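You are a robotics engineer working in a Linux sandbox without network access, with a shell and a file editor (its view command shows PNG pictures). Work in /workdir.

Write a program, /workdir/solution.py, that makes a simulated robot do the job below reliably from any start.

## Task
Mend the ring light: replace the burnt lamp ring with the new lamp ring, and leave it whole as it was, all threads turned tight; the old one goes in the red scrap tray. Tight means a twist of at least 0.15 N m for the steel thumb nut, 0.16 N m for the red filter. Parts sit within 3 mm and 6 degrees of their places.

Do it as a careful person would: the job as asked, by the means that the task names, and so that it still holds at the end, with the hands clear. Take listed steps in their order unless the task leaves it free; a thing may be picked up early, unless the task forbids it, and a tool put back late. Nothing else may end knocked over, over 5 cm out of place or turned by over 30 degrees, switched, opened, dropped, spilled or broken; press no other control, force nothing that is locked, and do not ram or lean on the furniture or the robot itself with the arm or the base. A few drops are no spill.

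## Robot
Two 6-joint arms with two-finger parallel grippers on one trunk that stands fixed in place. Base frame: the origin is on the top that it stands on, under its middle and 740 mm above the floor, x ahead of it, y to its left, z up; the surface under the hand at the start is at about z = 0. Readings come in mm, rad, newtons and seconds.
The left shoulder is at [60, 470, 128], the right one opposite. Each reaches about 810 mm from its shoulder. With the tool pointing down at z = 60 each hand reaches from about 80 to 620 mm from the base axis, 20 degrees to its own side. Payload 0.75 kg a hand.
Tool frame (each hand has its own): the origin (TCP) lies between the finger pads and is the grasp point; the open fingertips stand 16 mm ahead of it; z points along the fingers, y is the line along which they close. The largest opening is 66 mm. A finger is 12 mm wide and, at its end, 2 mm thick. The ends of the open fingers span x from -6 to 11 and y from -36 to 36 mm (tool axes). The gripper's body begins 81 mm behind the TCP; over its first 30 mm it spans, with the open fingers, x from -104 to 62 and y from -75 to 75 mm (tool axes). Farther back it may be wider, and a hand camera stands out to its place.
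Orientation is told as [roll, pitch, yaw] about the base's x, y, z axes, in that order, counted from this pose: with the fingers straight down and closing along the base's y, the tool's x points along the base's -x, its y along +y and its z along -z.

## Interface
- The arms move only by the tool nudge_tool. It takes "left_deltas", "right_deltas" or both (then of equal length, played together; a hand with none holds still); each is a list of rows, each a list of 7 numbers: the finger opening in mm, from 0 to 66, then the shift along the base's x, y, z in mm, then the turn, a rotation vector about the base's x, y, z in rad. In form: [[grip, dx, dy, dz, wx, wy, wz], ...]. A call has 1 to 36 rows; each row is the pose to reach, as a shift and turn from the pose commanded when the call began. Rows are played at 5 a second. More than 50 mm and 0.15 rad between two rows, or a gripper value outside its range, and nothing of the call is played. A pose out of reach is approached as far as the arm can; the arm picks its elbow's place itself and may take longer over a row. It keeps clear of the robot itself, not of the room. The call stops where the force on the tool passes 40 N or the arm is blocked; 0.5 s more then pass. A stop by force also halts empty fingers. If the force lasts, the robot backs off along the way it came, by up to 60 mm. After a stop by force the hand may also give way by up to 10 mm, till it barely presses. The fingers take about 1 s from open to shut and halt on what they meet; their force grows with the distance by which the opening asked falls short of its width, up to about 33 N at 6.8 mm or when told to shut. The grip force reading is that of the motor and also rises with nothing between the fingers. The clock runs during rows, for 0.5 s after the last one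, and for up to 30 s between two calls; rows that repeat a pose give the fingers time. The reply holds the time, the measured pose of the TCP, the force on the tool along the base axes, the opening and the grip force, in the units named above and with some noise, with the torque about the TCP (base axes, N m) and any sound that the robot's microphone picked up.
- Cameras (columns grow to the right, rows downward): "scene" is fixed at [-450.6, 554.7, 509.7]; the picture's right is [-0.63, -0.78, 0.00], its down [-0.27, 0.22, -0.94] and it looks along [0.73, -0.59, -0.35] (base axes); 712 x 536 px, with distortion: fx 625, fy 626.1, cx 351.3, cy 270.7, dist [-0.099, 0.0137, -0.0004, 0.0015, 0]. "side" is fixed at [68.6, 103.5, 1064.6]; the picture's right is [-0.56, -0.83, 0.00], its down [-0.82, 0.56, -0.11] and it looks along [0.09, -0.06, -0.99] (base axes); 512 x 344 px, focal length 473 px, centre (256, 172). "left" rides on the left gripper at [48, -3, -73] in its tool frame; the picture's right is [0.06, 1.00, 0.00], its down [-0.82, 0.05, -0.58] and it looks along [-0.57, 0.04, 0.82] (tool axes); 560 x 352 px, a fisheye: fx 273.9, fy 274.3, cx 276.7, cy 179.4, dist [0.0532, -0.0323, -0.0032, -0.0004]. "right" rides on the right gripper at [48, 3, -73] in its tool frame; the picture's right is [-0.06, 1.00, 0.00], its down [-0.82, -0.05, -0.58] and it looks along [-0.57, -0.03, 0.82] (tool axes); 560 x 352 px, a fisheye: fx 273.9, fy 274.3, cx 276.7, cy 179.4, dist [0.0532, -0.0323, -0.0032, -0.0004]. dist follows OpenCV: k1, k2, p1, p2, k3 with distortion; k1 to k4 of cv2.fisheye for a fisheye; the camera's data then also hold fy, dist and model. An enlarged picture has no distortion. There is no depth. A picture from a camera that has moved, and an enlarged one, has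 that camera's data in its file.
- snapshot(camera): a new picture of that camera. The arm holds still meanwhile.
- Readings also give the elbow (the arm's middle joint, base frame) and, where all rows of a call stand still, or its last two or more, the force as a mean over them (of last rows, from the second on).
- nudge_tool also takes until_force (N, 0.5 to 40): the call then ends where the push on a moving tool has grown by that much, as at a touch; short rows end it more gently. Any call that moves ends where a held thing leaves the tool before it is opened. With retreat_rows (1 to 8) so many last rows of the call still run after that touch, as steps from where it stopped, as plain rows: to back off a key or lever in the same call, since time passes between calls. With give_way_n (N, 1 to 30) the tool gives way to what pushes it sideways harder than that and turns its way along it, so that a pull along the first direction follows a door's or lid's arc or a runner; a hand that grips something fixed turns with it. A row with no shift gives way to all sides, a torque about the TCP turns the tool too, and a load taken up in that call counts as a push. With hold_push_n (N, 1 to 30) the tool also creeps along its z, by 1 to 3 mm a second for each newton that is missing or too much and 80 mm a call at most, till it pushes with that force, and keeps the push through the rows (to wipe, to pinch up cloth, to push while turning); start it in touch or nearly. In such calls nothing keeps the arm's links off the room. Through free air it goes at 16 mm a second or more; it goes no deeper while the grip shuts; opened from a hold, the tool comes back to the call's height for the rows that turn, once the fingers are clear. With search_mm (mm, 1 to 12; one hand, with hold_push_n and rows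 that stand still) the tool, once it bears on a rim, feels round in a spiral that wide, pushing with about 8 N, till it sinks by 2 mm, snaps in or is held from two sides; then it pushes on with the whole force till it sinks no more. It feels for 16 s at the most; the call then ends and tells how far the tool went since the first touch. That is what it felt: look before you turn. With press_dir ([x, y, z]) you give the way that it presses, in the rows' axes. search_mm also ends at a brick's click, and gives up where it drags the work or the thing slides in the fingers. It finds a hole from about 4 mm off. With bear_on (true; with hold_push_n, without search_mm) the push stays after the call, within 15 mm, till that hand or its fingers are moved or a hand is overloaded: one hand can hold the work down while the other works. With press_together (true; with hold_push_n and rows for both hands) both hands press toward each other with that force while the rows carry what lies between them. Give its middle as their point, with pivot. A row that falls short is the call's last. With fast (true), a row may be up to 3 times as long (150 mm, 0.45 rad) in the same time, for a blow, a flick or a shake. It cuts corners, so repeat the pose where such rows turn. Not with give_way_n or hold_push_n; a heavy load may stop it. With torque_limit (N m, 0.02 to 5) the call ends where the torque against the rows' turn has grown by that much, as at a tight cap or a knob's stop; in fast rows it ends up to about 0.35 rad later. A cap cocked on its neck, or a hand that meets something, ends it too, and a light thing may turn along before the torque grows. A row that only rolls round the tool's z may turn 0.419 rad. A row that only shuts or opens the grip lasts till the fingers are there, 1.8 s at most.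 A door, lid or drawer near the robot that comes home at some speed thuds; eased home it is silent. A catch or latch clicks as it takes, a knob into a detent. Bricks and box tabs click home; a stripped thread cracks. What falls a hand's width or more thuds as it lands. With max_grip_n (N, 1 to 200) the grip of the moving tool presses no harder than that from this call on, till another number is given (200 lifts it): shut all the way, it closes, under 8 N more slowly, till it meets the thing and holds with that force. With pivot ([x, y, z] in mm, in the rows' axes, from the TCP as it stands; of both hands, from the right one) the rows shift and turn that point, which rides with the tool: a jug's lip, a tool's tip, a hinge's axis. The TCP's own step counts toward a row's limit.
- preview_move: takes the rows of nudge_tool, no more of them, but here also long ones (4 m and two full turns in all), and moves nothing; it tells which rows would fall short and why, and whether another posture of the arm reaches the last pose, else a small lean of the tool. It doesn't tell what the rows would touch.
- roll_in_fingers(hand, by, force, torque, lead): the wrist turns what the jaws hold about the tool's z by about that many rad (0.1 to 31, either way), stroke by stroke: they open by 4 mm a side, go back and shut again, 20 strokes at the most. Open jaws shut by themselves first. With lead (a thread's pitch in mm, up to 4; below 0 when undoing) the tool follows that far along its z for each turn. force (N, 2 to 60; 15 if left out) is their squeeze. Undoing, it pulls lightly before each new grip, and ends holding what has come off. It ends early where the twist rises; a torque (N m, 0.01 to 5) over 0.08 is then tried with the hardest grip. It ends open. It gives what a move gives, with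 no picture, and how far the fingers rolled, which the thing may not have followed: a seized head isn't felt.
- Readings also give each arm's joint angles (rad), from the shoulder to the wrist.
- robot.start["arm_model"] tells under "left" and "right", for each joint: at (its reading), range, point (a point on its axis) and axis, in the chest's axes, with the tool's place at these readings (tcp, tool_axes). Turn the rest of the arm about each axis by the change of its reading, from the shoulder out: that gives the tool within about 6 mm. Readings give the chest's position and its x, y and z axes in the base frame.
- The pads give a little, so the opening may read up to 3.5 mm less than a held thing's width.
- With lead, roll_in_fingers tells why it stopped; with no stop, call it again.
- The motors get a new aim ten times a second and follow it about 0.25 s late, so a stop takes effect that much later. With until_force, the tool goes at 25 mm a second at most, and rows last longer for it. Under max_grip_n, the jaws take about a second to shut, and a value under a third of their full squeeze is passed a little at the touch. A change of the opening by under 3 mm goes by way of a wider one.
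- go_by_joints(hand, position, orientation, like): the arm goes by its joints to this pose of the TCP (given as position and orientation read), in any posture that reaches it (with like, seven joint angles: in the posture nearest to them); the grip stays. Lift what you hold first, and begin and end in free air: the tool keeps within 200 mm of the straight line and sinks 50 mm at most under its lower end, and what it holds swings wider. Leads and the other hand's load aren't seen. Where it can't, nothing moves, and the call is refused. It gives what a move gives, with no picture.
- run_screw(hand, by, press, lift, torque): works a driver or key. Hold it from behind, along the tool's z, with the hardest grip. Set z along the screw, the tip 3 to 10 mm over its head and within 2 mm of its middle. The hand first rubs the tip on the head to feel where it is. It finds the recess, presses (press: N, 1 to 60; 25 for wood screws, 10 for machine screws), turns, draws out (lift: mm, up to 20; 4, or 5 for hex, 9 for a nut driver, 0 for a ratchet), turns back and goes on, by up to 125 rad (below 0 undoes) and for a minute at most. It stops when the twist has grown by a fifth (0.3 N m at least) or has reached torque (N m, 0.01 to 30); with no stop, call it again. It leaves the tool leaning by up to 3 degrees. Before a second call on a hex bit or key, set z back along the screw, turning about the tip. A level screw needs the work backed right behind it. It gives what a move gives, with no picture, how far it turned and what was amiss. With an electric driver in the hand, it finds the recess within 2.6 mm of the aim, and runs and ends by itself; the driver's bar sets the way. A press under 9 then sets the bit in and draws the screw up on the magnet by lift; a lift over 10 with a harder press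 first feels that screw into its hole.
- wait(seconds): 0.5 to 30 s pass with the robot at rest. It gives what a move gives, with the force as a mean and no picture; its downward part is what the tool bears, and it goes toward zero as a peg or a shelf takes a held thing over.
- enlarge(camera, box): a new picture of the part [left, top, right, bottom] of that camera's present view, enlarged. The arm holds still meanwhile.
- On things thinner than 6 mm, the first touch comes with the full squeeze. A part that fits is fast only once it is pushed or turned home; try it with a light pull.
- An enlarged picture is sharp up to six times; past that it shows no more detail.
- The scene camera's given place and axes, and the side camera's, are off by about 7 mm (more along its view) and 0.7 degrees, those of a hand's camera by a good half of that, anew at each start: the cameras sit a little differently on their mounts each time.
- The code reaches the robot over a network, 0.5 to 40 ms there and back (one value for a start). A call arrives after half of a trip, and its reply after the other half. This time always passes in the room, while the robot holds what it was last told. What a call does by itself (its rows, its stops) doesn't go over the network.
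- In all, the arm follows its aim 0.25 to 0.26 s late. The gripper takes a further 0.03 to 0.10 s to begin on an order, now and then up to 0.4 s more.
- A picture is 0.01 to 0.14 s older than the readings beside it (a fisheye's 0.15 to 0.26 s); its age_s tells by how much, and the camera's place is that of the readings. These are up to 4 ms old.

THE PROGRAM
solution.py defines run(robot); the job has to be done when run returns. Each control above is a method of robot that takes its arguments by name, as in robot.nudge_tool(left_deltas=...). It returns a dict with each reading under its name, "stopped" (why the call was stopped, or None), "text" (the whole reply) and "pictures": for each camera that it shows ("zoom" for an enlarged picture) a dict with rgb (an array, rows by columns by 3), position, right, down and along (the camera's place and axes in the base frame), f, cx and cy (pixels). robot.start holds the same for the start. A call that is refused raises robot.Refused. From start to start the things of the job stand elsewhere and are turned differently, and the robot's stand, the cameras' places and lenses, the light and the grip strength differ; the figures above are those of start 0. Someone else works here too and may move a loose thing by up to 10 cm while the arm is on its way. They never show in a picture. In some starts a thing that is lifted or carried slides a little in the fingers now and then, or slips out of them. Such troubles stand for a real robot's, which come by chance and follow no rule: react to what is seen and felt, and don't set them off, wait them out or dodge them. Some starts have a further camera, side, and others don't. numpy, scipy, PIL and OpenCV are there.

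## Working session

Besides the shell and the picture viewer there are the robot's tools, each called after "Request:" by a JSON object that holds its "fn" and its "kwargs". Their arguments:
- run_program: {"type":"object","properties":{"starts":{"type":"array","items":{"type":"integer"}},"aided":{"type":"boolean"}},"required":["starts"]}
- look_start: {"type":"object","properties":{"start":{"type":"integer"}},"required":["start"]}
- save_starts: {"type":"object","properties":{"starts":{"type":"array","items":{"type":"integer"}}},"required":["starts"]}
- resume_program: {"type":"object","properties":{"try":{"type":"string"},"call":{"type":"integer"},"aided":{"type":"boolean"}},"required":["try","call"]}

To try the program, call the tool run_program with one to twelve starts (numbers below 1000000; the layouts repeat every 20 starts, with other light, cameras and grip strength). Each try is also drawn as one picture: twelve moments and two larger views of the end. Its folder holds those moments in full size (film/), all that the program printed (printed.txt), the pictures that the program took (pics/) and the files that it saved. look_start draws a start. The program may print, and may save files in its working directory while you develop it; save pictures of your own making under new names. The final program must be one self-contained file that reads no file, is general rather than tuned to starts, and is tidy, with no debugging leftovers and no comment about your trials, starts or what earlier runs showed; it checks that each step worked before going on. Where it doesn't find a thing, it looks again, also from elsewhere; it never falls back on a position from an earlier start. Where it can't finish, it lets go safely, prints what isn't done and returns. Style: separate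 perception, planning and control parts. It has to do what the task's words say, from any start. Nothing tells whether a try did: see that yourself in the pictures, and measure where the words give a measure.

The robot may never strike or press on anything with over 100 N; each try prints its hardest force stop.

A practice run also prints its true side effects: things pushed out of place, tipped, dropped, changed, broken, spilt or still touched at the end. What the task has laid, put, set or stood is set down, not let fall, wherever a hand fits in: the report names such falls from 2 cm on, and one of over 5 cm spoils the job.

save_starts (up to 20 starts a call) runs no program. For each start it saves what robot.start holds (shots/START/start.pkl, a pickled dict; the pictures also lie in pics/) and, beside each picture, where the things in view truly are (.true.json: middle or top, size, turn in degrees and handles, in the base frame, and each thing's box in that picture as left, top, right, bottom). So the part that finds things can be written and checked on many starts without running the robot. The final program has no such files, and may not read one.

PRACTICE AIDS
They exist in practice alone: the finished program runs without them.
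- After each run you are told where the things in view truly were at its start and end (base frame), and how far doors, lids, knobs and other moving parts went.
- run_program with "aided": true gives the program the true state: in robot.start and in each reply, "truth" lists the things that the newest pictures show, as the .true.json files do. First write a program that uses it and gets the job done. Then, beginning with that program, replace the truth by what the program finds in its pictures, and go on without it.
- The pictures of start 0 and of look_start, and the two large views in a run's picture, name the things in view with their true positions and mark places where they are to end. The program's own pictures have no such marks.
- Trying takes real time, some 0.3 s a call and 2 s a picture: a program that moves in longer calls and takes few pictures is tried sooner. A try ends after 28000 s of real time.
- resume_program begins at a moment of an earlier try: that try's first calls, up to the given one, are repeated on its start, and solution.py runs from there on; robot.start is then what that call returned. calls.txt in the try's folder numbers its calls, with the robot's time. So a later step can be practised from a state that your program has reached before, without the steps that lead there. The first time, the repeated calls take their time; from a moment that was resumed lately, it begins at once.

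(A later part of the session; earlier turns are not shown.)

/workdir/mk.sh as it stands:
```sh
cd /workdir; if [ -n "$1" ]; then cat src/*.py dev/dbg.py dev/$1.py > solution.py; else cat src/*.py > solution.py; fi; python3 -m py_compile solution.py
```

```bash
cd /workdir; cat src/e_hand.py; sed -n 312,336p src/f_job.py
```

```text
# ======================================================================================
# Control: one hand
# ======================================================================================

class Hand:
    """Moves one hand to true poses, allowing for its joints' sag, friction and play.

    The robot takes rows as steps from the pose that it was last told, so that pose is kept
    here as the aim. It lies off the reading by the sag, and ahead of it by the stiction.
    """

    STICTION = np.radians([0.18, 0.2, 0.46, 0.19, 0.22, 0.11])  # a joint trails its aim by this
    PLAY = np.radians([0.1, 0.05, 0.05, 0.14, 0.06, 0.07])      # a link trails its motor by this
    SLIGHT = np.radians([0.02, 0.05, 0.05, 0.06, 0.06, 0.1])    # not worth a move
    LOADING = np.radians([0, 0.0014, 0, 0, 0, 0])   # more stiction for each mm of the arm's lever
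    CLOSE_UP = [137, 0, 417, 280]

    def __init__(self, robot, side):
        self.robot, self.side = robot, side
        self.arm = Kinematics(robot.start, side)
        self.motors, self.slack, self.sag = None, np.zeros(6), np.zeros(6)
        self.opening, self.load, self.grip, self.table = WIDEST, None, None, None
        self.read(robot.start)
        self.lens = View(robot.start["pictures"][side])
        mount = inv(self.reading) @ self.lens.camera
        self.calibration, self.aim = Calibration(self.arm, mount), self.reading

    def call(self, control, **arguments):
        try:
            return getattr(self.robot, control)(**arguments)
        except self.robot.Refused as refusal:
            raise Trouble(f"the robot refused: {refusal}") from None

    def read(self, reply):
        """Takes in the readings of a reply."""
        def get(name):
            return np.array(reply[f"{self.side}_{name}"], float)

        R = Rotation.from_euler("xyz", get("orientation")).as_matrix() @ DOWN
        self.reading, self.posture = pose(R, get("position")), get("joint angles")
        motors = self.arm.inverse(self.reading, self.posture[Kinematics.JOINTS])
        if self.motors is not None:
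            self.slack = np.clip(self.slack - (motors - self.motors), -self.PLAY, self.PLAY)
        self.motors, self.stopped = motors, reply.get("stopped")
        self.width, self.force, self.moment = float(get("width")), get("contact_force"), get("moment")

    @property
    def joints(self):
        return self.motors + self.slack

    @property
    def tool(self):
        return self.calibration.tool(self.joints)

    @property
    def position(self):
        return self.tool[:3, 3]

    @property
    def camera(self):
        return self.tool @ self.calibration.mount

    @property
    def shoulder(self):
        return self.arm.shoulder + self.calibration.x[12:]

    def spare_reach(self, p):
        """How much farther the arm could stretch with the tool pointing down at p."""
        return self.arm.span - np.linalg.norm(p + UP * self.arm.hand_length - self.shoulder, axis=-1)

    def stretch(self, T):
        """The way from the shoulder to the wrist, with the tool at T."""
        return apply(T, (0, 0, -self.arm.hand_length)) - self.shoulder

    def attains(self, T):
        """Whether a pose is within reach, not too near the shoulder, and off the joints' stops."""
        if self.ceiling(T) < T[2, 3] or np.linalg.norm(self.stretch(T)[:2]) < 150:
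            return False
        q, (low, high) = self.joints_for(T), self.arm.limits.T
        return q[4] > 0.3 and abs(q[5]) < 2.8 and ((low + 0.03 < q) & (q < high - 0.03)).all()

    def ceiling(self, T):
        """The greatest height that the tool reaches straight above T."""
        x, y, z = self.stretch(T)
        return T[2, 3] - z + math.sqrt(max((self.arm.span - 4) ** 2 - x * x - y * y, 0))

    def drawn_in(self, T, spare=4):
        """The pose at the height of T that is nearest to it and within reach."""
        x, y, z = self.stretch(T)
        excess = max(0, 1 - math.sqrt((self.arm.span - spare) ** 2 - z * z) / math.hypot(x, y))
        return shift(-x * excess, -y * excess, 0) @ T

    def holds(self, part):
        any_way_up = part.kind == "nut" and (part.askew or part.cornered)
        return self.opening == 0 and abs(self.width - part.width) < (10 if any_way_up else 4)

    def holds_well(self):
        """Whether the load still sits deep and straight between the fingers."""
        x = gap(self.load.grasp(), self.grip, UP * self.load.hold)
        bite = self.load.height - self.load.hold + x[5]
        return not self.load.askew and bite > 2.5 and np.linalg.norm(x[:2]) < 0.15 and abs(x[4]) < 7

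    def last_joint(self, p, yaws):
        """The last joint's angle with the tool pointing down at p, for each yaw."""
        return wrap(self.joints_for(pointing_down(p, 0))[5] - self.arm.clockwise[5] * np.asarray(yaws))

    def box_about(self, p):
        """The part of the camera's view that shows about 120 mm round a place."""
        Q, size = apply(inv(self.camera), [p]), np.array(self.lens.rgb.shape[1::-1])
        half = int(np.clip(60 * self.lens.focal[0] / np.linalg.norm(Q), 47, 150))
        corner = np.clip(self.lens.project(Q)[0] - half, 0, size - 2 * half).astype(int)
        return np.r_[corner, corner + 2 * half].tolist()

    def picture(self, close=True, about=None):
        """A picture from the hand's camera: enlarged about the fingertips or a place, or its whole view."""
        if close:
            box = self.CLOSE_UP if about is None else self.box_about(about)
            view = View(self.call("enlarge", camera=self.side, box=box)["pictures"]["zoom"])
        else:
            view = View(self.call("snapshot", camera=self.side)["pictures"][self.side])
        if self.table is None and not close:
            self.table = table_colour(view)
        view.camera, view.table, view.joints = self.camera, self.table, self.joints
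        view.fingers = [planes @ self.calibration.mount for planes in finger_hulls(self.width)]
        view.blockers = list(view.fingers)
        if self.load:
            view.blockers += self.load.screens(inv(self.calibration.mount) @ self.grip)
        return view

    def fix_aim(self):
        """Makes the aim known, by sending the hand to where it is."""
        aim = self.reading
        angles = Rotation.from_matrix(aim[:3, :3] @ DOWN).as_euler("xyz")
        self.read(self.call("go_by_joints", hand=self.side, position=aim[:3, 3].tolist(),
                            orientation=angles.tolist(), like=self.posture.tolist()))
        self.aim = aim

    def stiction(self, q):
        return self.STICTION + self.LOADING * self.arm.lever(q)

    def aim_for(self, q):
        """The aim that holds the motors at q. The shoulder sags the more, the more it is loaded."""
        return self.arm.forward(q + self.sag - 2 * self.LOADING * (self.arm.lever(q) - 200))

    def play(self, steps):
        """Leads the aim through (motor angles, opening) steps, in as many calls as they need."""
        goals = [(self.aim_for(q), opening) for q, opening in steps]
        while goals:
            rows, T = [], self.aim
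            while goals and len(rows) < 36:
                x, opening = gap(T, goals[0][0]), goals[0][1]
                only_rolls = np.linalg.norm(x[:2]) < 0.001 and np.linalg.norm(x[3:]) < 0.5
                swing = np.linalg.norm(x[:3]) / (0.41 if only_rolls else 0.145)
                count = math.ceil(max(1, swing, np.linalg.norm(x[3:]) / 48))
                T = T @ twist(x / count) if count > 1 else goals.pop(0)[0]
                rows.append(np.r_[opening, (T - self.aim)[:3, 3], turn_vector((T @ inv(self.aim))[:3, :3])])
            reply = self.call("nudge_tool", **{f"{self.side}_deltas": np.array(rows).tolist()})
            self.read(reply)
            self.aim, self.opening = T, opening
            if "out of reach" in reply["text"]:
                self.aim = self.aim_for(self.motors)
            if self.stopped:
                self.aim = self.reading
                raise Trouble(self.stopped)

    def drive(self, path, learn=True):
        """Leads the links through closely spaced joint angles, and leaves the joints relaxed."""
        steps, links, ways = [], self.joints, np.zeros(6)
        for following in path:
            moving = abs(following - links) * math.sqrt(len(path)) > self.SLIGHT
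            ways = np.where(moving, np.sign(following - links), ways)
            links = following
            motors = np.where(ways != 0, links + ways * self.PLAY, self.motors)
            steps.append((motors + ways * self.stiction(motors), self.opening))
        self.play(steps + [steps[-1], (motors, self.opening)])
        if learn:
            self.sag += 0.4 * np.clip(motors - self.motors, -0.02, 0.02)

    def joints_for(self, goal):
        """The joint angles at a true pose, with the last joint within half a turn of its middle."""
        near = self.joints - self.arm.clockwise * wrap(yaw_of(goal) - yaw_of(self.tool))
        q = self.calibration.joints(goal, near)
        return np.r_[q[:5], wrap(q[5])]

    def move(self, *goals, pace=30.0, learn=True):
        """Straight moves through true poses, at most pace mm a row."""
        start, first, path = self.tool, self.joints, []
        for goal in goals:
            last, way = self.joints_for(goal), goal[:3, 3] - start[:3, 3]
            if np.linalg.norm(way) < 1 and abs(last - first).max() < 0.02 and goal is not goals[-1]:
                continue
            spin = wrap(yaw_of(goal) - yaw_of(start))
            lean = turn_vector((turn(UP * spin) @ start[:3, :3]).T @ goal[:3, :3])
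            count = math.ceil(max(1, np.linalg.norm(way) / pace, abs(last - first).max() / 0.12))
            q = first
            for t in np.arange(1, count + 1) / count:
                R = turn(UP * spin * t) @ start[:3, :3] @ turn(lean * t)
                q = self.calibration.joints(pose(R, start[:3, 3] + way * t), q)
                path.append(np.r_[q[:5], first[5] + (last[5] - first[5]) * t])
            start, first = goal, last
        self.drive(path, learn)

    def joint_step(self, way, spin=(0, 0, 0), free=(0, 1, 3, 4, 5)):
        """The change of the free joints that shifts the fingertips, and turns them as far as it can."""
        T, axes, points = self.arm.chain(self.joints + self.calibration.x[:6])
        J = np.r_[axes.T * 30, np.cross(axes, apply(T, (0, 0, TIP)) - points).T]
        change = np.zeros(6)
        change[list(free)] = np.linalg.lstsq(J[:, free], np.r_[np.multiply(spin, 30), way], rcond=None)[0]
        return change

    def miss(self, goal):
        """The shift of the fingertips and the turn that are missing to a true pose."""
        tool = self.tool
        return apply(goal, (0, 0, TIP)) - apply(tool, (0, 0, TIP)), turn_vector(goal[:3, :3] @ tool[:3, :3].T)

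    def settle(self, goal, within=0.6, pace=30.0, tries=5):
        """Moves to a true pose. The last bit is left to the joints that stick the least."""
        for _ in range(tries):
            way, spin = self.miss(goal)
            high = abs(way[2]) > within + 1
            if np.linalg.norm(way[:2]) < within and not high and np.linalg.norm(spin) < 0.012 * (within + 1):
                return True
            if np.linalg.norm(way) > 4 or np.linalg.norm(spin) > 0.012 * (within + 1):
                self.move(goal, pace=pace)
            else:
                self.drive([self.joints + self.joint_step(way * [1, 1, high], spin)])
        return False

    def touch_down(self, goal):
        """Lowers the load, the last bit step by step, until it bears. False if that is above the goal."""
        self.move(shift(0, 0, 5) @ goal, pace=5, learn=False)
        for height in range(3, -12, -2):
            if self.force[2] > 4.5 or self.miss(goal)[0][2] > 1.5:
                break
            self.move(shift(0, 0, height) @ goal, learn=False)
        return self.miss(goal)[0][2] > (-12 if self.load.askew else -5.5)

    def jaws(self, opening):
        self.play([(self.motors, min(opening, WIDEST))] * 2)

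    def strain(self, push):
        """The motor angles that press down (above 0) or pull up by so many mm past the stiction."""
        change = self.joint_step((0, 0, -push), free=range(6))
        ways = np.sign(change) * (abs(change) > self.SLIGHT)
        return self.motors + change + ways * self.stiction(self.motors)

    def roll(self, angle, opening, push=0.0, last_push=0.0):
        """Sets the jaws, then turns the hand clockwise about its own axis while it presses or pulls."""
        count = math.ceil(abs(angle) / 0.4)
        during, after = self.strain(push), self.strain(last_push)
        steps = [(self.motors, self.opening), (self.motors, opening)] if opening != self.opening else []
        steps += [(during, opening)] * (push != 0 and opening != self.opening)
        steps += [(during + self.arm.clockwise * angle * (i + 1) / count, opening) for i in range(count)]
        self.play(steps + [(after + self.arm.clockwise * angle, opening)] * 2)

    def pulls_free(self, height):
        """Goes on pulling at what is gripped. True if it follows, well above where the hand was."""
        for _ in range(4):
            if self.force[2] < -10 or self.position[2] > height + 7:
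                break
            self.play([(self.strain(-5), 0)] * 3)
        return self.position[2] > height + 7

    def rise(self, height):
        self.move(at_height(self.tool, height), pace=12, learn=False)

    def twist_felt(self):
        """The torque with which the work resists a clockwise turn."""
        return -float(self.moment @ self.reading[:3, 2])



        If only the other hand gets at it, or only a leaning one, it is first moved to a better place.
        """
        for _ in range(10):
            holder = next((h for h in self.hands if h.load is part), None)
            if holder is hand and hand.holds_well():
                return
            if holder:
                self.park(holder, {holder if part.tilt else hand, holder})
            if part.place is None:
                self.search(part)
            room, both = self.bench.room(part), (hand, self.other(hand))
            able = [h for h in both if plan_grasp(h, room, part, part.place, self.cross_yaw(h))]
            if not able:
                self.look_round(part)
                if part.cornered:
                    raise Trouble(f"no hand can get at the {part.name}")
                part.cornered = True
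                continue
            grasp = self.pick_up(able[0], part)
            if grasp and not part.tilt and tilt_of(grasp.grip) < 0.15 and not able[0].holds_well():
                self.lower_to(able[0], grasp.place)
        raise Trouble(f"the {part.name} could not be picked up")

    def lower_to(self, hand, place):
```

```bash
cd /workdir; cat runs/042_start176/calls.txt | cut -c1-260 | head -80; ls runs/042_start176/pics; cat dev/dbg.py dev/full.py dev/pics.py
```

```text
1 0.8 s go_by_joints
2 1.6 s go_by_joints
3 4.7 s nudge_tool
4 7.5 s nudge_tool
5 7.5 s snapshot
6 12.5 s nudge_tool
7 12.5 s snapshot
8 12.6 s enlarge
9 12.7 s enlarge
10 19.9 s nudge_tool
11 19.9 s enlarge
12 25.2 s nudge_tool
13 25.3 s enlarge
14 29.0 s nudge_tool
15 29.0 s snapshot
16 32.0 s nudge_tool
17 32.0 s snapshot
18 35.3 s nudge_tool
19 35.4 s snapshot
20 39.5 s nudge_tool
21 43.9 s nudge_tool
22 44.0 s snapshot
23 44.0 s enlarge
24 44.1 s enlarge
25 50.9 s nudge_tool
26 51.0 s enlarge
27 56.3 s nudge_tool
28 56.3 s enlarge
29 61.1 s nudge_tool
30 61.2 s snapshot
31 64.2 s nudge_tool
32 64.3 s snapshot
33 67.7 s nudge_tool
34 67.7 s snapshot
35 72.1 s nudge_tool
36 77.9 s nudge_tool
37 78.8 s nudge_tool
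38 78.8 s enlarge
39 80.6 s nudge_tool
40 81.7 s nudge_tool
41 81.8 s enlarge
42 83.5 s nudge_tool
43 85.8 s nudge_tool
44 86.8 s nudge_tool
45 88.1 s nudge_tool
46 89.3 s nudge_tool
47 90.2 s nudge_tool
48 90.2 s enlarge
49 93.2 s nudge_tool
50 94.1 s nudge_tool
51 94.2 s enlarge
52 95.7 s nudge_tool
53 96.9 s nudge_tool
54 98.0 s nudge_tool
55 98.0 s enlarge
56 100.0 s nudge_tool
57 101.1 s nudge_tool
58 103.4 s nudge_tool
59 104.3 s nudge_tool
60 105.9 s nudge_tool
61 107.0 s nudge_tool
62 108.5 s nudge_tool
63 108.5 s enlarge
64 111.5 s nudge_tool
65 112.4 s nudge_tool
66 112.5 s enlarge
67 113.7 s nudge_tool
68 113.8 s enlarge
69 115.5 s nudge_tool
70 117.9 s nudge_tool
71 119.3 s nudge_tool
72 120.8 s nudge_tool
73 122.0 s nudge_tool
74 123.4 s nudge_tool
75 123.4 s enlarge
76 126.2 s nudge_tool
77 127.3 s nudge_tool
78 128.3 s nudge_tool
79 128.3 s enlarge
80 129.6 s nudge_tool
000_left.json
000_left.png
000_right.json
000_right.png
000_scene.json
000_scene.png
000_side.json
000_side.png
006_left.json
006_left.png
008_left.json
008_left.png
010_zoom.json
010_zoom.png
011_zoom.json
011_zoom.png
014_zoom.json
014_zoom.png
017_zoom.json
017_zoom.png
019_left.json
019_left.png
022_left.json
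022_left.png
024_left.json
024_left.png
028_right.json
028_right.png
029_zoom.json
029_zoom.png
030_zoom.json
030_zoom.png
033_zoom.json
033_zoom.png
036_zoom.json
036_zoom.png
038_right.json
038_right.png
041_right.json
041_right.png
043_right.json
043_right.png
049_zoom.json
049_zoom.png
052_zoom.json
052_zoom.png
061_zoom.json
061_zoom.png
064_zoom.json
064_zoom.png
069_zoom.json
069_zoom.png
079_zoom.json
079_zoom.png
082_zoom.json
082_zoom.png
085_zoom.json
085_zoom.png
093_zoom.json
093_zoom.png
098_zoom.json
098_zoom.png
102_zoom.json
102_zoom.png
113_zoom.json
113_zoom.png
116_zoom.json
116_zoom.png
119_zoom.json
119_zoom.png
127_zoom.json
127_zoom.png
131_zoom.json
131_zoom.png
134_zoom.json
134_zoom.png


# ---------------- debugging hooks (development only)
import os, pickle, traceback, functools, time
np.set_printoptions(precision=1,suppress=True,linewidth=190)
TXT=open('log.txt','w'); LAST={'t':0}; LOG=[]; DEPTH=[0]; CALLS=[0]
def say(*a): print('%4d %4.0f'%(CALLS[0],LAST['t']),' '*DEPTH[0],*a,file=TXT,flush=True)
def truth(name): return [(t.get('centre'),t['yaw'],t.get('tilt')) for t in LAST.get('truth',[]) if t['name']==name]
def tname(p): return 'steel thumb nut' if p.kind=='nut' else {'new lamp ring':'lamp ring'}.get(p.name,p.name)
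class Spy:
    def __init__(s,r): s.r=r; s.start=r.start; s.Refused=r.Refused; LAST.update(r.start)
    def __getattr__(s,n):
        def f(**k):
            r=getattr(s.r,n)(**k); CALLS[0]+=1; LAST.update(r)
            if r.get('stopped'): say('STOPPED',r['stopped'][:90],r['left_contact_force'],r['right_contact_force'],r['left_position'],r['right_position'])
            for l in r['text'].split('\n'):
                if l and not l.startswith(('t:','left_','right_','chest','stopped','stops so far')) and n not in('enlarge','snapshot') and 'joints allow' not in l: say('TEXT',l[:260])
            return r
        return f
def brief(a):
    if isinstance(a,Grasp): return brief(a.tool)+'/lean %.2f'%tilt_of(a.grip)
    if isinstance(a,set): a=list(a)
    if isinstance(a,Thing): return a.name
    if isinstance(a,Hand): return a.side
    if isinstance(a,np.ndarray) and a.shape==(4,4): return '%s/%.0f'%(a[:3,3],np.degrees(yaw_of(a)))
    if isinstance(a,Fit): return 'fit%.2f'%a.score
    if isinstance(a,(list,tuple)): return '['+' '.join(map(brief,a))+']'
    if isinstance(a,View): return 'view'
    if isinstance(a,float): return '%.2f'%a
    return str(a)
def trace(cls,name,after=None,head=True):
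    f=getattr(cls,name)
    def g(self,*a,**k):
        if head: say('>',name,*map(brief,a)); DEPTH[0]+=1
        try: r=f(self,*a,**k)
        except Trouble as e:
            if head: DEPTH[0]-=1
            if not getattr(e,'told',0): say('!',name,e); e.told=1
            raise
        except Exception as e:
            if head: DEPTH[0]-=1
            if not getattr(e,'told',0): say('!! EXC',traceback.format_exc()[-1200:]); print('EXC',repr(e)); e.told=1
            raise
        if head: DEPTH[0]-=1
        if after: after(self,r,*a,**k)
        return r
    setattr(cls,name,g)
def state(h): return '%s yaw %.0f w %.1f F %s tw %.2f'%(h.position,np.degrees(yaw_of(h.tool)),h.width,h.force,h.twist_felt())
for n in 'survey seek_light calibrate search pick_up fetch park scrap approach unscrew take_off set_on screw_down put_on clear_hands locate verify inspect find_on_light turn_over clear_away'.split():
    if hasattr(Job,n): trace(Job,n)
def _pic(h,v,close=True,about=None):
    v.n=CALLS[0]; LOG.append(dict(n=v.n,side=h.side,f=v.focal,c=v.centre,model=v.model,dist=v.dist,cam=v.camera,M=h.calibration.mount,width=h.width,table=v.table,load=h.load and h.load.name,grip=h.grip,truth=LAST.get('truth'),light=JOB[0].bench.light,mounted=[p.name for p in JOB[0].bench.mounted]))
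    LAST['cam']=v.camera; LAST['view']=v
trace(Hand,'picture',_pic,False)
_add=Calibration.add_sighting
def _a(c,q,fit,place):
    g=gap(inv(c.tool(q)@c.mount)@place,fit.T,c.PIVOT); _add(c,q,fit,place); LOG[-1]['T']=fit.T; say('sight %.2f'%fit.score,g*[57,57,57,1,1,1])
Calibration.add_sighting=_a
trace(Job,'check_grip',lambda j,r,h,v:say('grip',gap(h.load.grasp(),h.grip,(0,0,h.load.hold))*[57,57,57,1,1,1],'w',h.width,'at',(h.tool@h.grip)[:3,3],truth(tname(h.load)) or ''),False)
trace(Job,'find',lambda j,r,h,v,t:say('find',t.name,brief(r),'tilt %.2f'%t.tilt if t.askew else '',truth(tname(t)) or ''),False)
_fw=fit_ways
def fit_ways(v,p):
    e,pl=_fw(v,p); k=e.argmax(); LOG[-1]['spot']=p; say('  ways',p[:2].round(),'e%.0f'%e[k],'t%.1f'%NUT_WAYS[k][0],brief(pl.get(k))); return e,pl
trace(Job,'travel',lambda j,r,h,g,*a:say('travel',h.side,brief(g),h.miss(g)[0],'lean %.2f'%tilt_of(g) if tilt_of(g)>.1 else ''),False)
trace(Job,'lower_to',lambda j,r,h,g:say('lower_to',brief(g),r),False)
trace(Hand,'settle',lambda h,r,g,w=.6,**k:w<1.3 and say('settle',w,r,h.miss(g)[0]),False)
TW=[]; DRV=[]
_play=Hand.play
def _p(h,steps):
    m0=h.motors.copy(); sag=h.sag-2*h.LOADING*(h.arm.lever(steps[-1][0])-200); _play(h,steps); DRV.append((CALLS[0],h.side,m0,np.array([s[0] for s in steps[-3:]]),len(steps),sag,h.motors.copy(),bool(h.load),h.force.copy()))
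Hand.play=_p
def padx(h):
    b=JOB[0].bench; p=min(b.parts[5:],key=lambda p:apart(h.tool,b.seat(p))); return (inv(h.tool)@b.seat(p))[0,3]
def onl(p): return [(t[0][2],t[1],t[2]) for t in truth(tname(p)) if t[0][2]>60 and (p.kind!='nut' or (t[0][1]>min(u[0][1] for u in truth('lamp clamp') or [t]))==(p.seat[1]>0))] or ''
_fol=find_on_light
def find_on_light(v,p,*a):
    r=_fol(v,p,*a); say('lift',p.name,brief(r),onl(p),' '.join(TW)); TW.clear(); LOG[-1]['part']=(p.name,p.lift,r); return r
trace(Job,'tighten',lambda j,r,h,p,y:(say('tighten',r,' '.join(TW),onl(p)),TW.clear()),False)
trace(Hand,'roll',lambda h,r,a,o,**k:o==0 and (TW.append('%.2f/%.0f'%(h.twist_felt(),padx(h))) if 0<a<.31 else say('roll %.2f'%a,state(h))),False)
trace(Job,'wind_back',lambda j,r,h,p,a:(say('back %.1f'%apart(h.tool,j.bench.seat(p)),'count %.2f'%p.lift,' '.join(TW)),TW.clear()),False)
trace(Hand,'jaws',lambda h,r,o:TW and TW.append('open/%.0f'%padx(h)),False)
trace(Hand,'touch_down',lambda h,r,g:say('touch',r,'%.1f'%-h.miss(g)[0][2],h.force),False)
trace(Hand,'pulls_free',lambda h,r,z:(r or h.force[2]>-11) and say('pull',r,'%.1f'%(h.position[2]-z),h.force),False)
trace(Hand,'move',lambda h,r,*g,**k:k.get('learn',1) or say('push',h.miss(g[-1])[0],state(h)),False)
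class _P(pickle.Pickler):
    def persistent_id(s,o):
        if isinstance(o,Spy): return 'robot'
        if isinstance(o,type) and o.__module__==__name__: return o.__name__
def checkpoint(j):
    _P(open('ck_%d.pkl'%CALLS[0],'wb')).dump(j)
def restore(path,robot):
    class U(pickle.Unpickler):
        def persistent_load(s,n): return robot if n=='robot' else globals()[n]
    j=U(open(path,'rb')).load(); JOB[0]=j; CALLS[0]=int(path.split('_')[-1][:-4]); return j
def _ck(name):
    f=getattr(Job,name)
    def g(s,*a): checkpoint(s); return f(s,*a)
    setattr(Job,name,g)
for n in('dismantle','discard','put_on','locate'):
    if hasattr(Job,n): _ck(n)
JOB=[None]; _init=Job.__init__
def _i(s,r): JOB[0]=s; _init(s,r)
Job.__init__=_i
_run=run
def debug(main,robot):
    t=time.process_time()
    try: main(Spy(robot))
    except Exception as e: say(repr(e) if isinstance(e,Trouble) else traceback.format_exc()[-1500:]); print('CRASH',repr(e))
    finally:
        say('cpu',time.process_time()-t); pickle.dump(LOG,open('log.pkl','wb')); pickle.dump(DRV,open('drv.pkl','wb'))
        try:
            H=JOB[0].bench.room().heights; cv2.imwrite('map.png',cv2.resize(np.uint8(np.clip((H>0)*60+H*1.3,0,255))[::-1,::-1],None,fx=2,fy=2))
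        except Exception as e: say(e)
def run(robot): debug(_run,robot)
import pickle,sys,os,glob,cv2,numpy as np
def load(run):
    run=glob.glob('/workdir/runs/%s*'%run)[0] if not os.path.isdir(run) else run
    L=pickle.load(open(run+'/log.pkl','rb')); F=sorted((f for f in glob.glob(run+'/pics/*.png') if not os.path.basename(f).startswith('000')),key=lambda f:int(os.path.basename(f).split('_')[0]))
    for l,f in zip(L,F[len(F)-len(L):] if len(F)>=len(L) else F): l['file']=f
    return L
def rgb(l): return cv2.imread(l['file'])[...,::-1]
if __name__=='__main__':
    L=load(sys.argv[1]); ns=[int(a) for a in sys.argv[3:]]; k=float(sys.argv[2])
    ims=[]
    for l in L:
        if l['n'] in ns:
            im=cv2.resize(cv2.imread(l['file']),None,fx=k,fy=k,interpolation=cv2.INTER_AREA); cv2.putText(im,str(l['n']),(3,14),0,.5,(0,255,255),1); ims.append(im)
    cols=min(len(ims),max(1,int(1400/ims[0].shape[1]))); h=max(i.shape[0] for i in ims); w=max(i.shape[1] for i in ims); R=-(-len(ims)//cols); o=np.zeros((R*h,cols*w,3),np.uint8)
    for n,i in enumerate(ims): o[n//cols*h:n//cols*h+i.shape[0],n%cols*w:n%cols*w+i.shape[1]]=i
    cv2.imwrite('/workdir/v/a.png',o)
```

View /workdir/runs/042_start176/film.png

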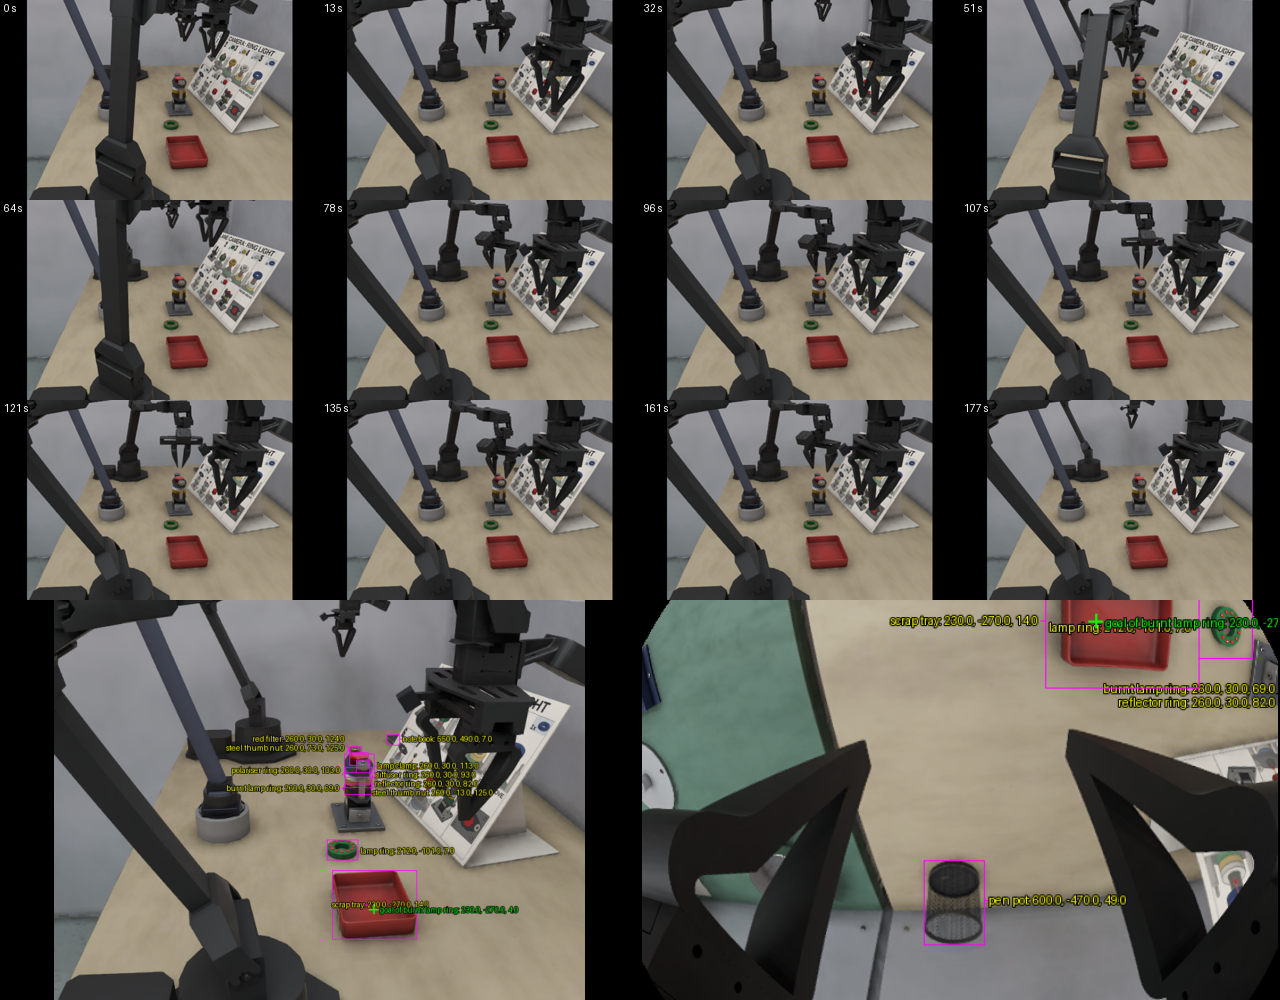

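```bash
cd /workdir; python3 -c "
import cv2,numpy as np
ns=['010','011','014','017','049','052','061','064','069','079','082','085']
ims=[]
for n in ns:
    im=cv2.imread(f'runs/042_start176/pics/{n}_zoom.png'); im=cv2.resize(im,(340,340),interpolation=cv2.INTER_AREA); cv2.putText(im,n,(3,14),0,.5,(0,255,255),1); ims.append(im)
cv2.imwrite('v/a.png',np.vstack([np.hstack(ims[i:i+4]) for i in (0,4,8)]))
"; sh mk.sh full; sed -n '/^class Calibration/,$p' src/a_geometry.py src/c_vision.py src/d_find.py | head -120; grep -n "class Calibration" src/*.py
```

```text
class Calibration:
    """Learns from pictures where a hand truly is for given joint readings.

    Its unknowns are the joints' zero errors, the camera's seat on the hand and a shift of the
    whole arm. What they leave unexplained in the last picture is kept as a local correction.
    """

    PRIOR = np.r_[np.full(6, 0.04), spread(0.4, 4), 20, 20, 5]
    PIVOT = np.array([0.0, 0.0, 100.0])

    def __init__(self, arm, mount):
        self.arm, self.nominal_mount = arm, mount
        self.x = np.zeros(15)
        self.fingers, self.sightings, self.local = None, [], np.eye(4)

    @property
    def mount(self):
        return self.nominal_mount @ twist(self.x[6:12])

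    def modelled(self, q, x=None):
        x = self.x if x is None else x
        return shift(*x[12:]) @ self.arm.forward(q + x[:6])

    def tool(self, q):
        return self.local @ self.modelled(q)

    def joints(self, T, near):
        """The joint angles at a true pose. They are sought from a bent elbow, so that it keeps its side."""
        goal, first = shift(*-self.x[12:]) @ inv(self.local) @ T, near + self.x[:6]
        first[2] = max(first[2], 0.8)
        return self.arm.inverse(goal, first) - self.x[:6]

    def add_fingers(self, fit):
        self.fingers = fit.T, fit.whitener(spread(0.6, 0.1))
        self.solve()

    def add_sighting(self, q, fit, place):
        """Takes in that a thing whose place is known was seen at joint angles q."""
        if len(self.sightings) < 14 and all(abs(q - old[0]).max() > 0.1 for old in self.sightings):
            self.sightings.append((q, fit.T, fit.whitener(spread(0.2, 0.8)), place))
            self.solve()
        self.local = place @ inv(fit.T) @ inv(self.modelled(q) @ self.mount)

    def solve(self):
        """Fits the unknowns to all that has been seen."""
        def residuals(x):
            mount = self.nominal_mount @ twist(x[6:12])
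            rows = [x / self.PRIOR]
            if self.fingers:
                rows.append(self.fingers[1] @ gap(self.fingers[0], inv(mount)))
            for q, seen, whitener, place in self.sightings:
                rows.append(whitener @ gap(seen, inv(self.modelled(q, x) @ mount) @ place, self.PIVOT))
            return np.concatenate(rows)

        self.x = least_squares(residuals, self.x, x_scale=self.PRIOR, loss="soft_l1", f_scale=2.5,
                               max_nfev=12).x


# Hue (degrees), saturation, and brightness against the table's, once the colour cast is taken out.
TABLE_COLOUR = np.array([170.0, 155.0, 128.0])
COLOURS = {"red": ((-25, 14), (0.1, 1), (0.25, 9)),
           "brown": ((5, 34), (0.33, 0.85), (0.08, 0.75)),
           "gold": ((32, 60), (0.52, 1), (0.5, 9)),
           "green": ((85, 175), (0.25, 1), (0.15, 9)),
           "blue": ((195, 255), (0.22, 1), (0.2, 9)),
           "white": ((-180, 360), (0, 0.15), (0.75, 9)),
           "black": ((-180, 360), (0, 0.4), (0, 0.85)),
           "steel": ((-180, 360), (0, 0.33), (0, 9))}


def table_colour(view):
    """The table's colour in a picture that shows little else below the camera."""
    height, width = view.rgb.shape[:2]
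    return np.median(view.rgb[:height // 3, width // 5:-width // 5].reshape(-1, 3), axis=0)


def colours_at(view, Q):
    """The colours of points (camera frame), as shares of the table's colour."""
    columns, rows = np.round(view.project(Q)).astype(int).T
    return view.smooth[rows, columns] / view.table


def has_colour(view, Q, colour):
    """Which of these points (camera frame) have this colour."""
    rgb = np.float32(colours_at(view, Q) * TABLE_COLOUR / TABLE_COLOUR[0])
    hsv = cv2.cvtColor(rgb[None], cv2.COLOR_RGB2HSV)[0]
    hsv[:, 0] -= 360 * (hsv[:, 0] > 300)
    low, high = np.array(COLOURS[colour]).T
    return ((hsv >= low) & (hsv <= high)).all(1)


def colour_share(view, Q, colour, blockers=()):
    """The share of those points (camera frame) in view that have this colour."""
    Q = Q[unhidden(Q, view.sees(Q), blockers)]
    return has_colour(view, Q, colour).mean() if len(Q) >= 8 else 0.0


def looks_bare(view, Q):
    """Which of these points (camera frame) have the colour of the table, lit or in shadow."""
    shade = np.log(colours_at(view, Q) + 0.01)
    level = shade.mean(1)
    return (abs(shade - level[:, None]).max(1) < 0.055) & (level > -0.75) & (level < 0.4)


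def face_points(thing):
    """Points spread over a thing's top face."""
    radii = np.interp([0.25, 0.5, 0.75], [0, 1], [thing.bore, thing.width / 2])
    return lifted(np.concatenate([circle((0, 0), radius, 30)[0] for radius in radii]), thing.height)


class Overhead:
    """The edges in a view, or near a place, redrawn from straight above and true to scale at one height."""

    def __init__(self, view, height, near=None):
        eye = view.camera[:3, 3]
        middle, reach, finest = (eye, 1.4 * (eye[2] - height), 0.7) if near is None else (near, 44, 0.45)
        self.eye, self.height, self.cell = eye, height, max(finest, (eye[2] - height) / view.focal[0])
        count = int(reach / 2 / self.cell)
        self.corner = middle[:2] - 2 * count * self.cell
        coarse = self.corner + (np.indices((count, count)).reshape(2, -1).T * 4 + 1.5) * self.cell
src/c_vision.py:163:class Calibration:
```

View /workdir/v/a.png

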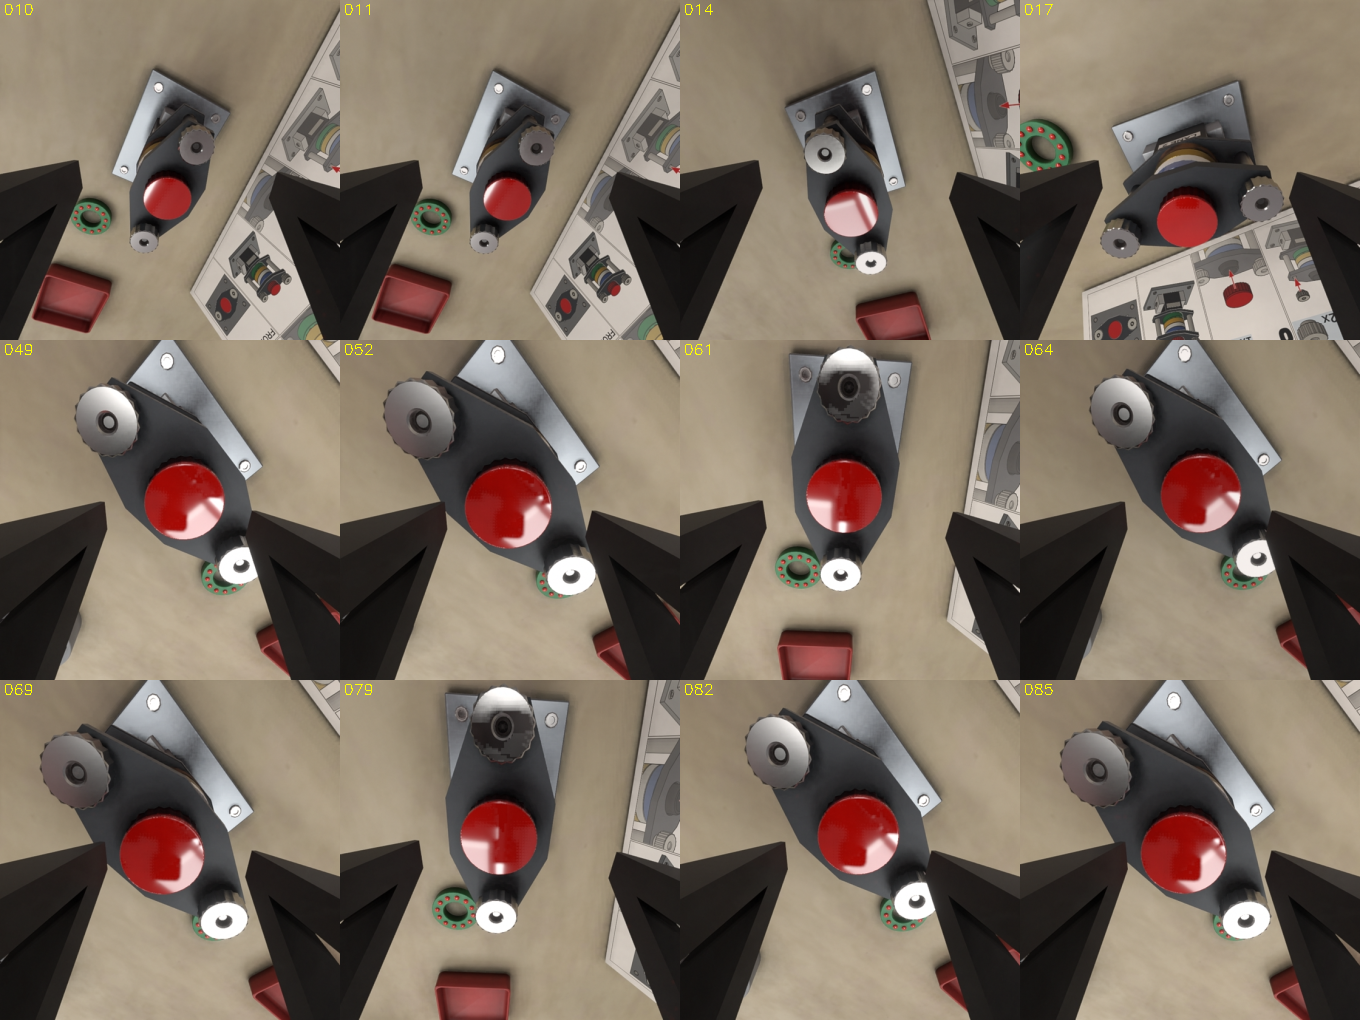

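Request:
{"fn": "run_program", "kwargs": {"starts": [176], "aided": true}}

```text
start 176: the program ran to its end; ended at 180 s after 122 calls; force stops 0; side effects: none; picture: runs/043_start176/film.png
truly, at the start (base frame, mm): lamp ring middle [212.0, -101.0, 7.0], turned 22.0 degrees; reflector ring middle [260.0, 30.0, 82.0], turned -90.0 degrees; diffuser ring middle [260.0, 30.0, 93.0], turned -90.0 degrees; polariser ring middle [260.0, 30.0, 103.0], turned -90.0 degrees; lamp clamp middle [260.0, 30.0, 113.0], turned -90.0 degrees; steel thumb nut middle [260.0, 73.0, 125.0], turned -90.0 degrees; steel thumb nut middle [260.0, -13.0, 125.0], turned -90.0 degrees; red filter middle [260.0, 30.0, 124.0], turned -90.0 degrees; burnt lamp ring middle [260.0, 30.0, 69.0], turned -90.0 degrees; red scrap tray top [230.0, -270.0, 4.0], turned -90.0 degrees; ring light leaflet middle [465.0, 46.0, 133.0], turned -81.0 degrees; scrap tray middle [230.0, -270.0, 14.0], turned -90.0 degrees
truly, at the end (base frame, mm): lamp ring middle [212.0, -101.0, 7.0], turned 22.0 degrees; reflector ring middle [260.0, 30.0, 82.0], turned -90.0 degrees; diffuser ring middle [260.0, 30.0, 93.0], turned -90.0 degrees; polariser ring middle [260.0, 30.0, 103.0], turned -90.0 degrees; lamp clamp middle [260.0, 30.0, 113.0], turned -90.0 degrees; steel thumb nut middle [260.0, 73.0, 125.0], turned -90.0 degrees; steel thumb nut middle [260.0, -13.0, 125.0], turned -90.0 degrees; red filter middle [260.0, 30.0, 124.0], turned -90.0 degrees; burnt lamp ring middle [260.0, 30.0, 69.0], turned -90.0 degrees; red scrap tray top [230.0, -270.0, 4.0], turned -90.0 degrees; scrap tray middle [230.0, -270.0, 14.0], turned -90.0 degrees; notebook middle [550.0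, 490.0, 7.0], turned -82.0 degrees; pen pot middle [600.0, -470.0, 49.0], turned -90.0 degrees
Amiss: the fingers are off the red filter.
Amiss: the fingers are off the red filter.
Amiss: the fingers are off the red filter.
Amiss: the fingers are off the red filter.
Amiss: the fingers are off the red filter.
Amiss: the fingers are off the red filter.
Not done: take off the red filter; take off the right thumb nut; take off the left thumb nut; take off the lamp clamp; take off the polariser ring; take off the diffuser ring; take off the reflector ring; put the burnt lamp ring in the tray; put on the new lamp ring; put on the reflector ring; put on the diffuser ring; put on the polariser ring; put on the lamp clamp; put on the left thumb nut; put on the right thumb nut; put on the red filter.
```

```bash
cd /workdir; sed -n 1,162p src/c_vision.py; grep -n "finger" src/b_shapes.py src/bb_parts.py
```

```text
# ======================================================================================
# Perception
# ======================================================================================

class View:
    """A picture with its camera's data."""

    def __init__(self, picture):
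        self.rgb = np.ascontiguousarray(picture["rgb"])
        self.focal = np.array([picture["f"], picture.get("fy", picture["f"])])
        self.centre = np.array([picture["cx"], picture["cy"]])
        self.model, self.dist = picture.get("model"), picture.get("dist")
        axes = orthonormal([picture["right"], picture["down"], picture["along"]])
        self.camera = pose(axes, picture["position"])
        self.tone = cv2.GaussianBlur(16 * np.sqrt(self.rgb.astype(np.float32) + 8), (0, 0), 0.8)
        self.smooth = cv2.GaussianBlur(self.rgb.astype(np.float32), (0, 0), 1.2)
        self.blockers, self.table = [], None

    def project(self, Q):
        """The pixels of points given in the camera's frame."""
        if self.model == "fisheye":
            r = np.maximum(np.hypot(Q[:, 0], Q[:, 1]), 1e-9)
            a = np.minimum(np.arctan2(r, Q[:, 2]), 1.3)
            bent = a * (1 + sum(k * a ** (2 * i + 2) for i, k in enumerate(self.dist)))
            return Q[:, :2] * (bent / r)[:, None] * self.focal + self.centre
        flat = Q[:, :2] / np.maximum(Q[:, 2:], 1)
        if self.model is not None:
            r2 = np.minimum((flat ** 2).sum(1, keepdims=True), 1.5)
            flat = flat * (1 + self.dist[0] * r2 + self.dist[1] * r2 ** 2)
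        return flat * self.focal + self.centre

    def shows(self, Q, border=4):
        """Which of these points (camera frame) fall within the picture."""
        u = self.project(Q)
        size = np.array(self.rgb.shape[1::-1])
        ahead = Q[:, 2] > np.maximum(5, 0.56 * np.linalg.norm(Q, axis=1))
        return ahead & (u > border).all(1) & (u < size - 1 - border).all(1)

    def sees(self, Q):
        """Which of these points (camera frame) are shown, and not hidden by the hand or its load."""
        return unhidden(Q, self.shows(Q), self.blockers)

    def edge_peaks(self, pixels, normals, reach):
        """Where, and how strongly, the picture changes along a normal through each pixel."""
        offsets = np.arange(-reach - 2.0, reach + 2.5)
        tangents = np.c_[-normals[:, 1], normals[:, 0]]
        profile = 0
        for beside in (-2, 0, 2):
            at = (pixels + beside * tangents)[:, None] + offsets[:, None] * normals[:, None]
            profile = profile + cv2.remap(self.tone, at.astype(np.float32), None, cv2.INTER_LINEAR,
                                          borderMode=cv2.BORDER_REPLICATE) / 3
        slope = np.linalg.norm(profile[:, 2:] - profile[:, :-2], axis=2) / 2
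        before, here, after = slope[:, :-2], slope[:, 1:-1], slope[:, 2:]
        peak = (here > before) & (here >= after)
        fraction = 0.5 * (before - after) / np.minimum(before - 2 * here + after, -1e-6)
        return offsets[2:-2] + np.where(peak, fraction, 0), np.where(peak, here, 0)


def hidden(points, eye, planes):
    """Which points a convex solid hides from an eye."""
    a = points @ planes[:, :3].T + planes[:, 3]
    b = planes[:, :3] @ eye + planes[:, 3]
    with np.errstate(divide="ignore", invalid="ignore"):
        crossing = a / (a - b)
    enter = np.where(a > b, crossing, -np.inf).max(1)
    leave = np.where(a < b, crossing, np.inf).min(1)
    return (np.maximum(enter, 0.004) < np.minimum(leave, 1)) & ~((a > 0) & (b > 0)).any(1)


def unhidden(Q, seen, blockers):
    """Which of the seen points (camera frame) no blocker hides."""
    seen = seen.copy()
    for planes in blockers:
        rest = np.flatnonzero(seen)
        seen[rest[hidden(Q[rest], np.zeros(3), planes)]] = False
    return seen


def screens(solids, T):
    """The solids of a thing at T (camera frame), as planes that may hide other things."""
    return [solid.planes @ inv(T) for solid in solids]


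def visible_edges(view, solids, T, blockers, step):
    """Edge points of a thing at T (camera frame) that the view shows, with directions and weights."""
    eye = inv(T)[:3, 3]
    found = [(i, *solid.edges(eye, step)) for i, solid in enumerate(solids) if solid.weight]
    owner = np.concatenate([np.full(len(points), i) for i, points, _ in found])
    P, D = (np.concatenate([entry[k] for entry in found]) for k in (1, 2))
    Q = apply(T, P)
    seen = view.shows(Q)
    for i, solid in enumerate(solids):
        others = np.flatnonzero(seen & (owner != i))
        seen[others[hidden(P[others], eye, solid.planes)]] = False
    seen = unhidden(Q, seen, blockers)
    return P[seen], D[seen], np.array([solid.weight for solid in solids])[owner[seen]]


@dataclass
class Fit:
    """A thing's pose in a camera's frame, the share of its edges found, and the pose's weight."""

    T: np.ndarray
    score: float = 0.0
    information: np.ndarray = None

    def whitener(self, floor):
        covariance = np.linalg.inv(self.information) + np.diag(floor ** 2)
        return np.linalg.cholesky(np.linalg.inv(covariance)).T


FINE = (3, 2, 1.3, 1)
NEAR = (10, 7, 5) + FINE
FAR = (25, 16) + NEAR


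def fit_edges(view, solids, expected, sigma, blockers=(), scales=NEAR, pivot=(0, 0, 0),
              start=None, step=2.0):
    """Draws a model onto the picture's edges, from coarse to fine scales (in pixels)."""
    T = expected if start is None else start
    pivot, prior = np.array(pivot, float), np.diag(1 / sigma ** 2)
    for scale in scales:
        P, D, weights = visible_edges(view, solids, T, blockers, step)
        if len(P) < 12:
            return Fit(T)
        Q = apply(T, P)
        pixels = view.project(Q)
        along = view.project(Q + 0.2 * D @ T[:3, :3].T) - pixels
        length = np.maximum(np.linalg.norm(along, axis=1), 1e-9)
        normals = np.c_[along[:, 1], -along[:, 0]] / length[:, None]
        weights = weights * np.minimum(1, length / 0.2 * Q[:, 2] / view.focal[0])
        offsets, slope = view.edge_peaks(pixels, normals, int(2.5 * scale + 1))
        rank = slope / np.maximum(slope.max(1, keepdims=True), 1e-6)
        strength = slope ** 2 / (slope ** 2 + 25) * np.sqrt(np.minimum(1, rank + 0.05))
        for _ in range(4):
            Q = apply(T, P)
            misses = offsets - ((view.project(Q) - pixels) * normals).sum(1, keepdims=True)
            likely = strength * np.exp(-0.5 * (misses / scale) ** 2)
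            total = likely.sum(1)
            residual = (likely * misses).sum(1) / np.maximum(total, 1e-9)
            w = weights * total / (total + 0.15) / (4 * scale ** 2)
            n = normals * view.focal
            pull = np.c_[n, -(n * Q[:, :2]).sum(1) / Q[:, 2]] / Q[:, 2:] @ T[:3, :3]
            J = np.c_[np.cross(P - pivot, pull), pull]
            H = (J.T * w) @ J + prior
            x = np.linalg.solve(H, J.T @ (w * residual) - prior @ gap(expected, T, pivot))
            T = T @ twist(x, pivot)
    return Fit(T, float(likely.max(1) @ weights / weights.sum()), H)


def search_edges(view, solids, expected, sigma, blockers=(), pivot=(0, 0, 0), tries=8, step=2.0):
    """The best of several fits, begun from poses scattered about the expected one."""
    pivot, dice = np.array(pivot, float), np.random.default_rng(0)
    fits = []
    for k in range(tries):
        start = expected @ twist(dice.normal(size=6) * sigma * 0.7 * (k > 1), pivot)
        scales = (FAR if k % 2 else NEAR)[:-2]
        fits.append(fit_edges(view, solids, expected, sigma, blockers, scales, pivot, start, 1.5 * step))
    best = max(fits, key=lambda fit: fit.score - 0.004 * np.sum((gap(expected, fit.T, pivot) / sigma) ** 2))
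    return fit_edges(view, solids, expected, sigma, blockers, FINE[1:], pivot, best.T, step)


src/b_shapes.py:128:TIP = 16.0              # the fingertips stand this far ahead of the TCP
src/b_shapes.py:132:def finger_edges(width):
src/b_shapes.py:133:    """The edges of the two fingers that the hand's camera sees in outline."""
src/b_shapes.py:141:def finger_hulls(width):
src/b_shapes.py:142:    """The bounding planes of each finger, a little generous."""
src/bb_parts.py:3:    """Points that fill the gripper, in sheets at rising heights above the fingertips."""
src/bb_parts.py:61:    width: float            # along its x, between the faces that the fingers hold
src/bb_parts.py:63:    hold: float = 0.0       # the height of the fingertips above its underside when it is held
src/bb_parts.py:70:    askew: bool = False         # whether it may lie, or sit in the fingers, any way up
src/bb_parts.py:119:        fingertips = pose(turn([0, -lean, 0]), (2.8 - 2.1 * (spinning or np.sign(lean)), 0, TIP))
src/bb_parts.py:120:        return fingertips @ pose(DOWN @ turn(UP * math.pi / 2), (0, 0, self.hold))
```

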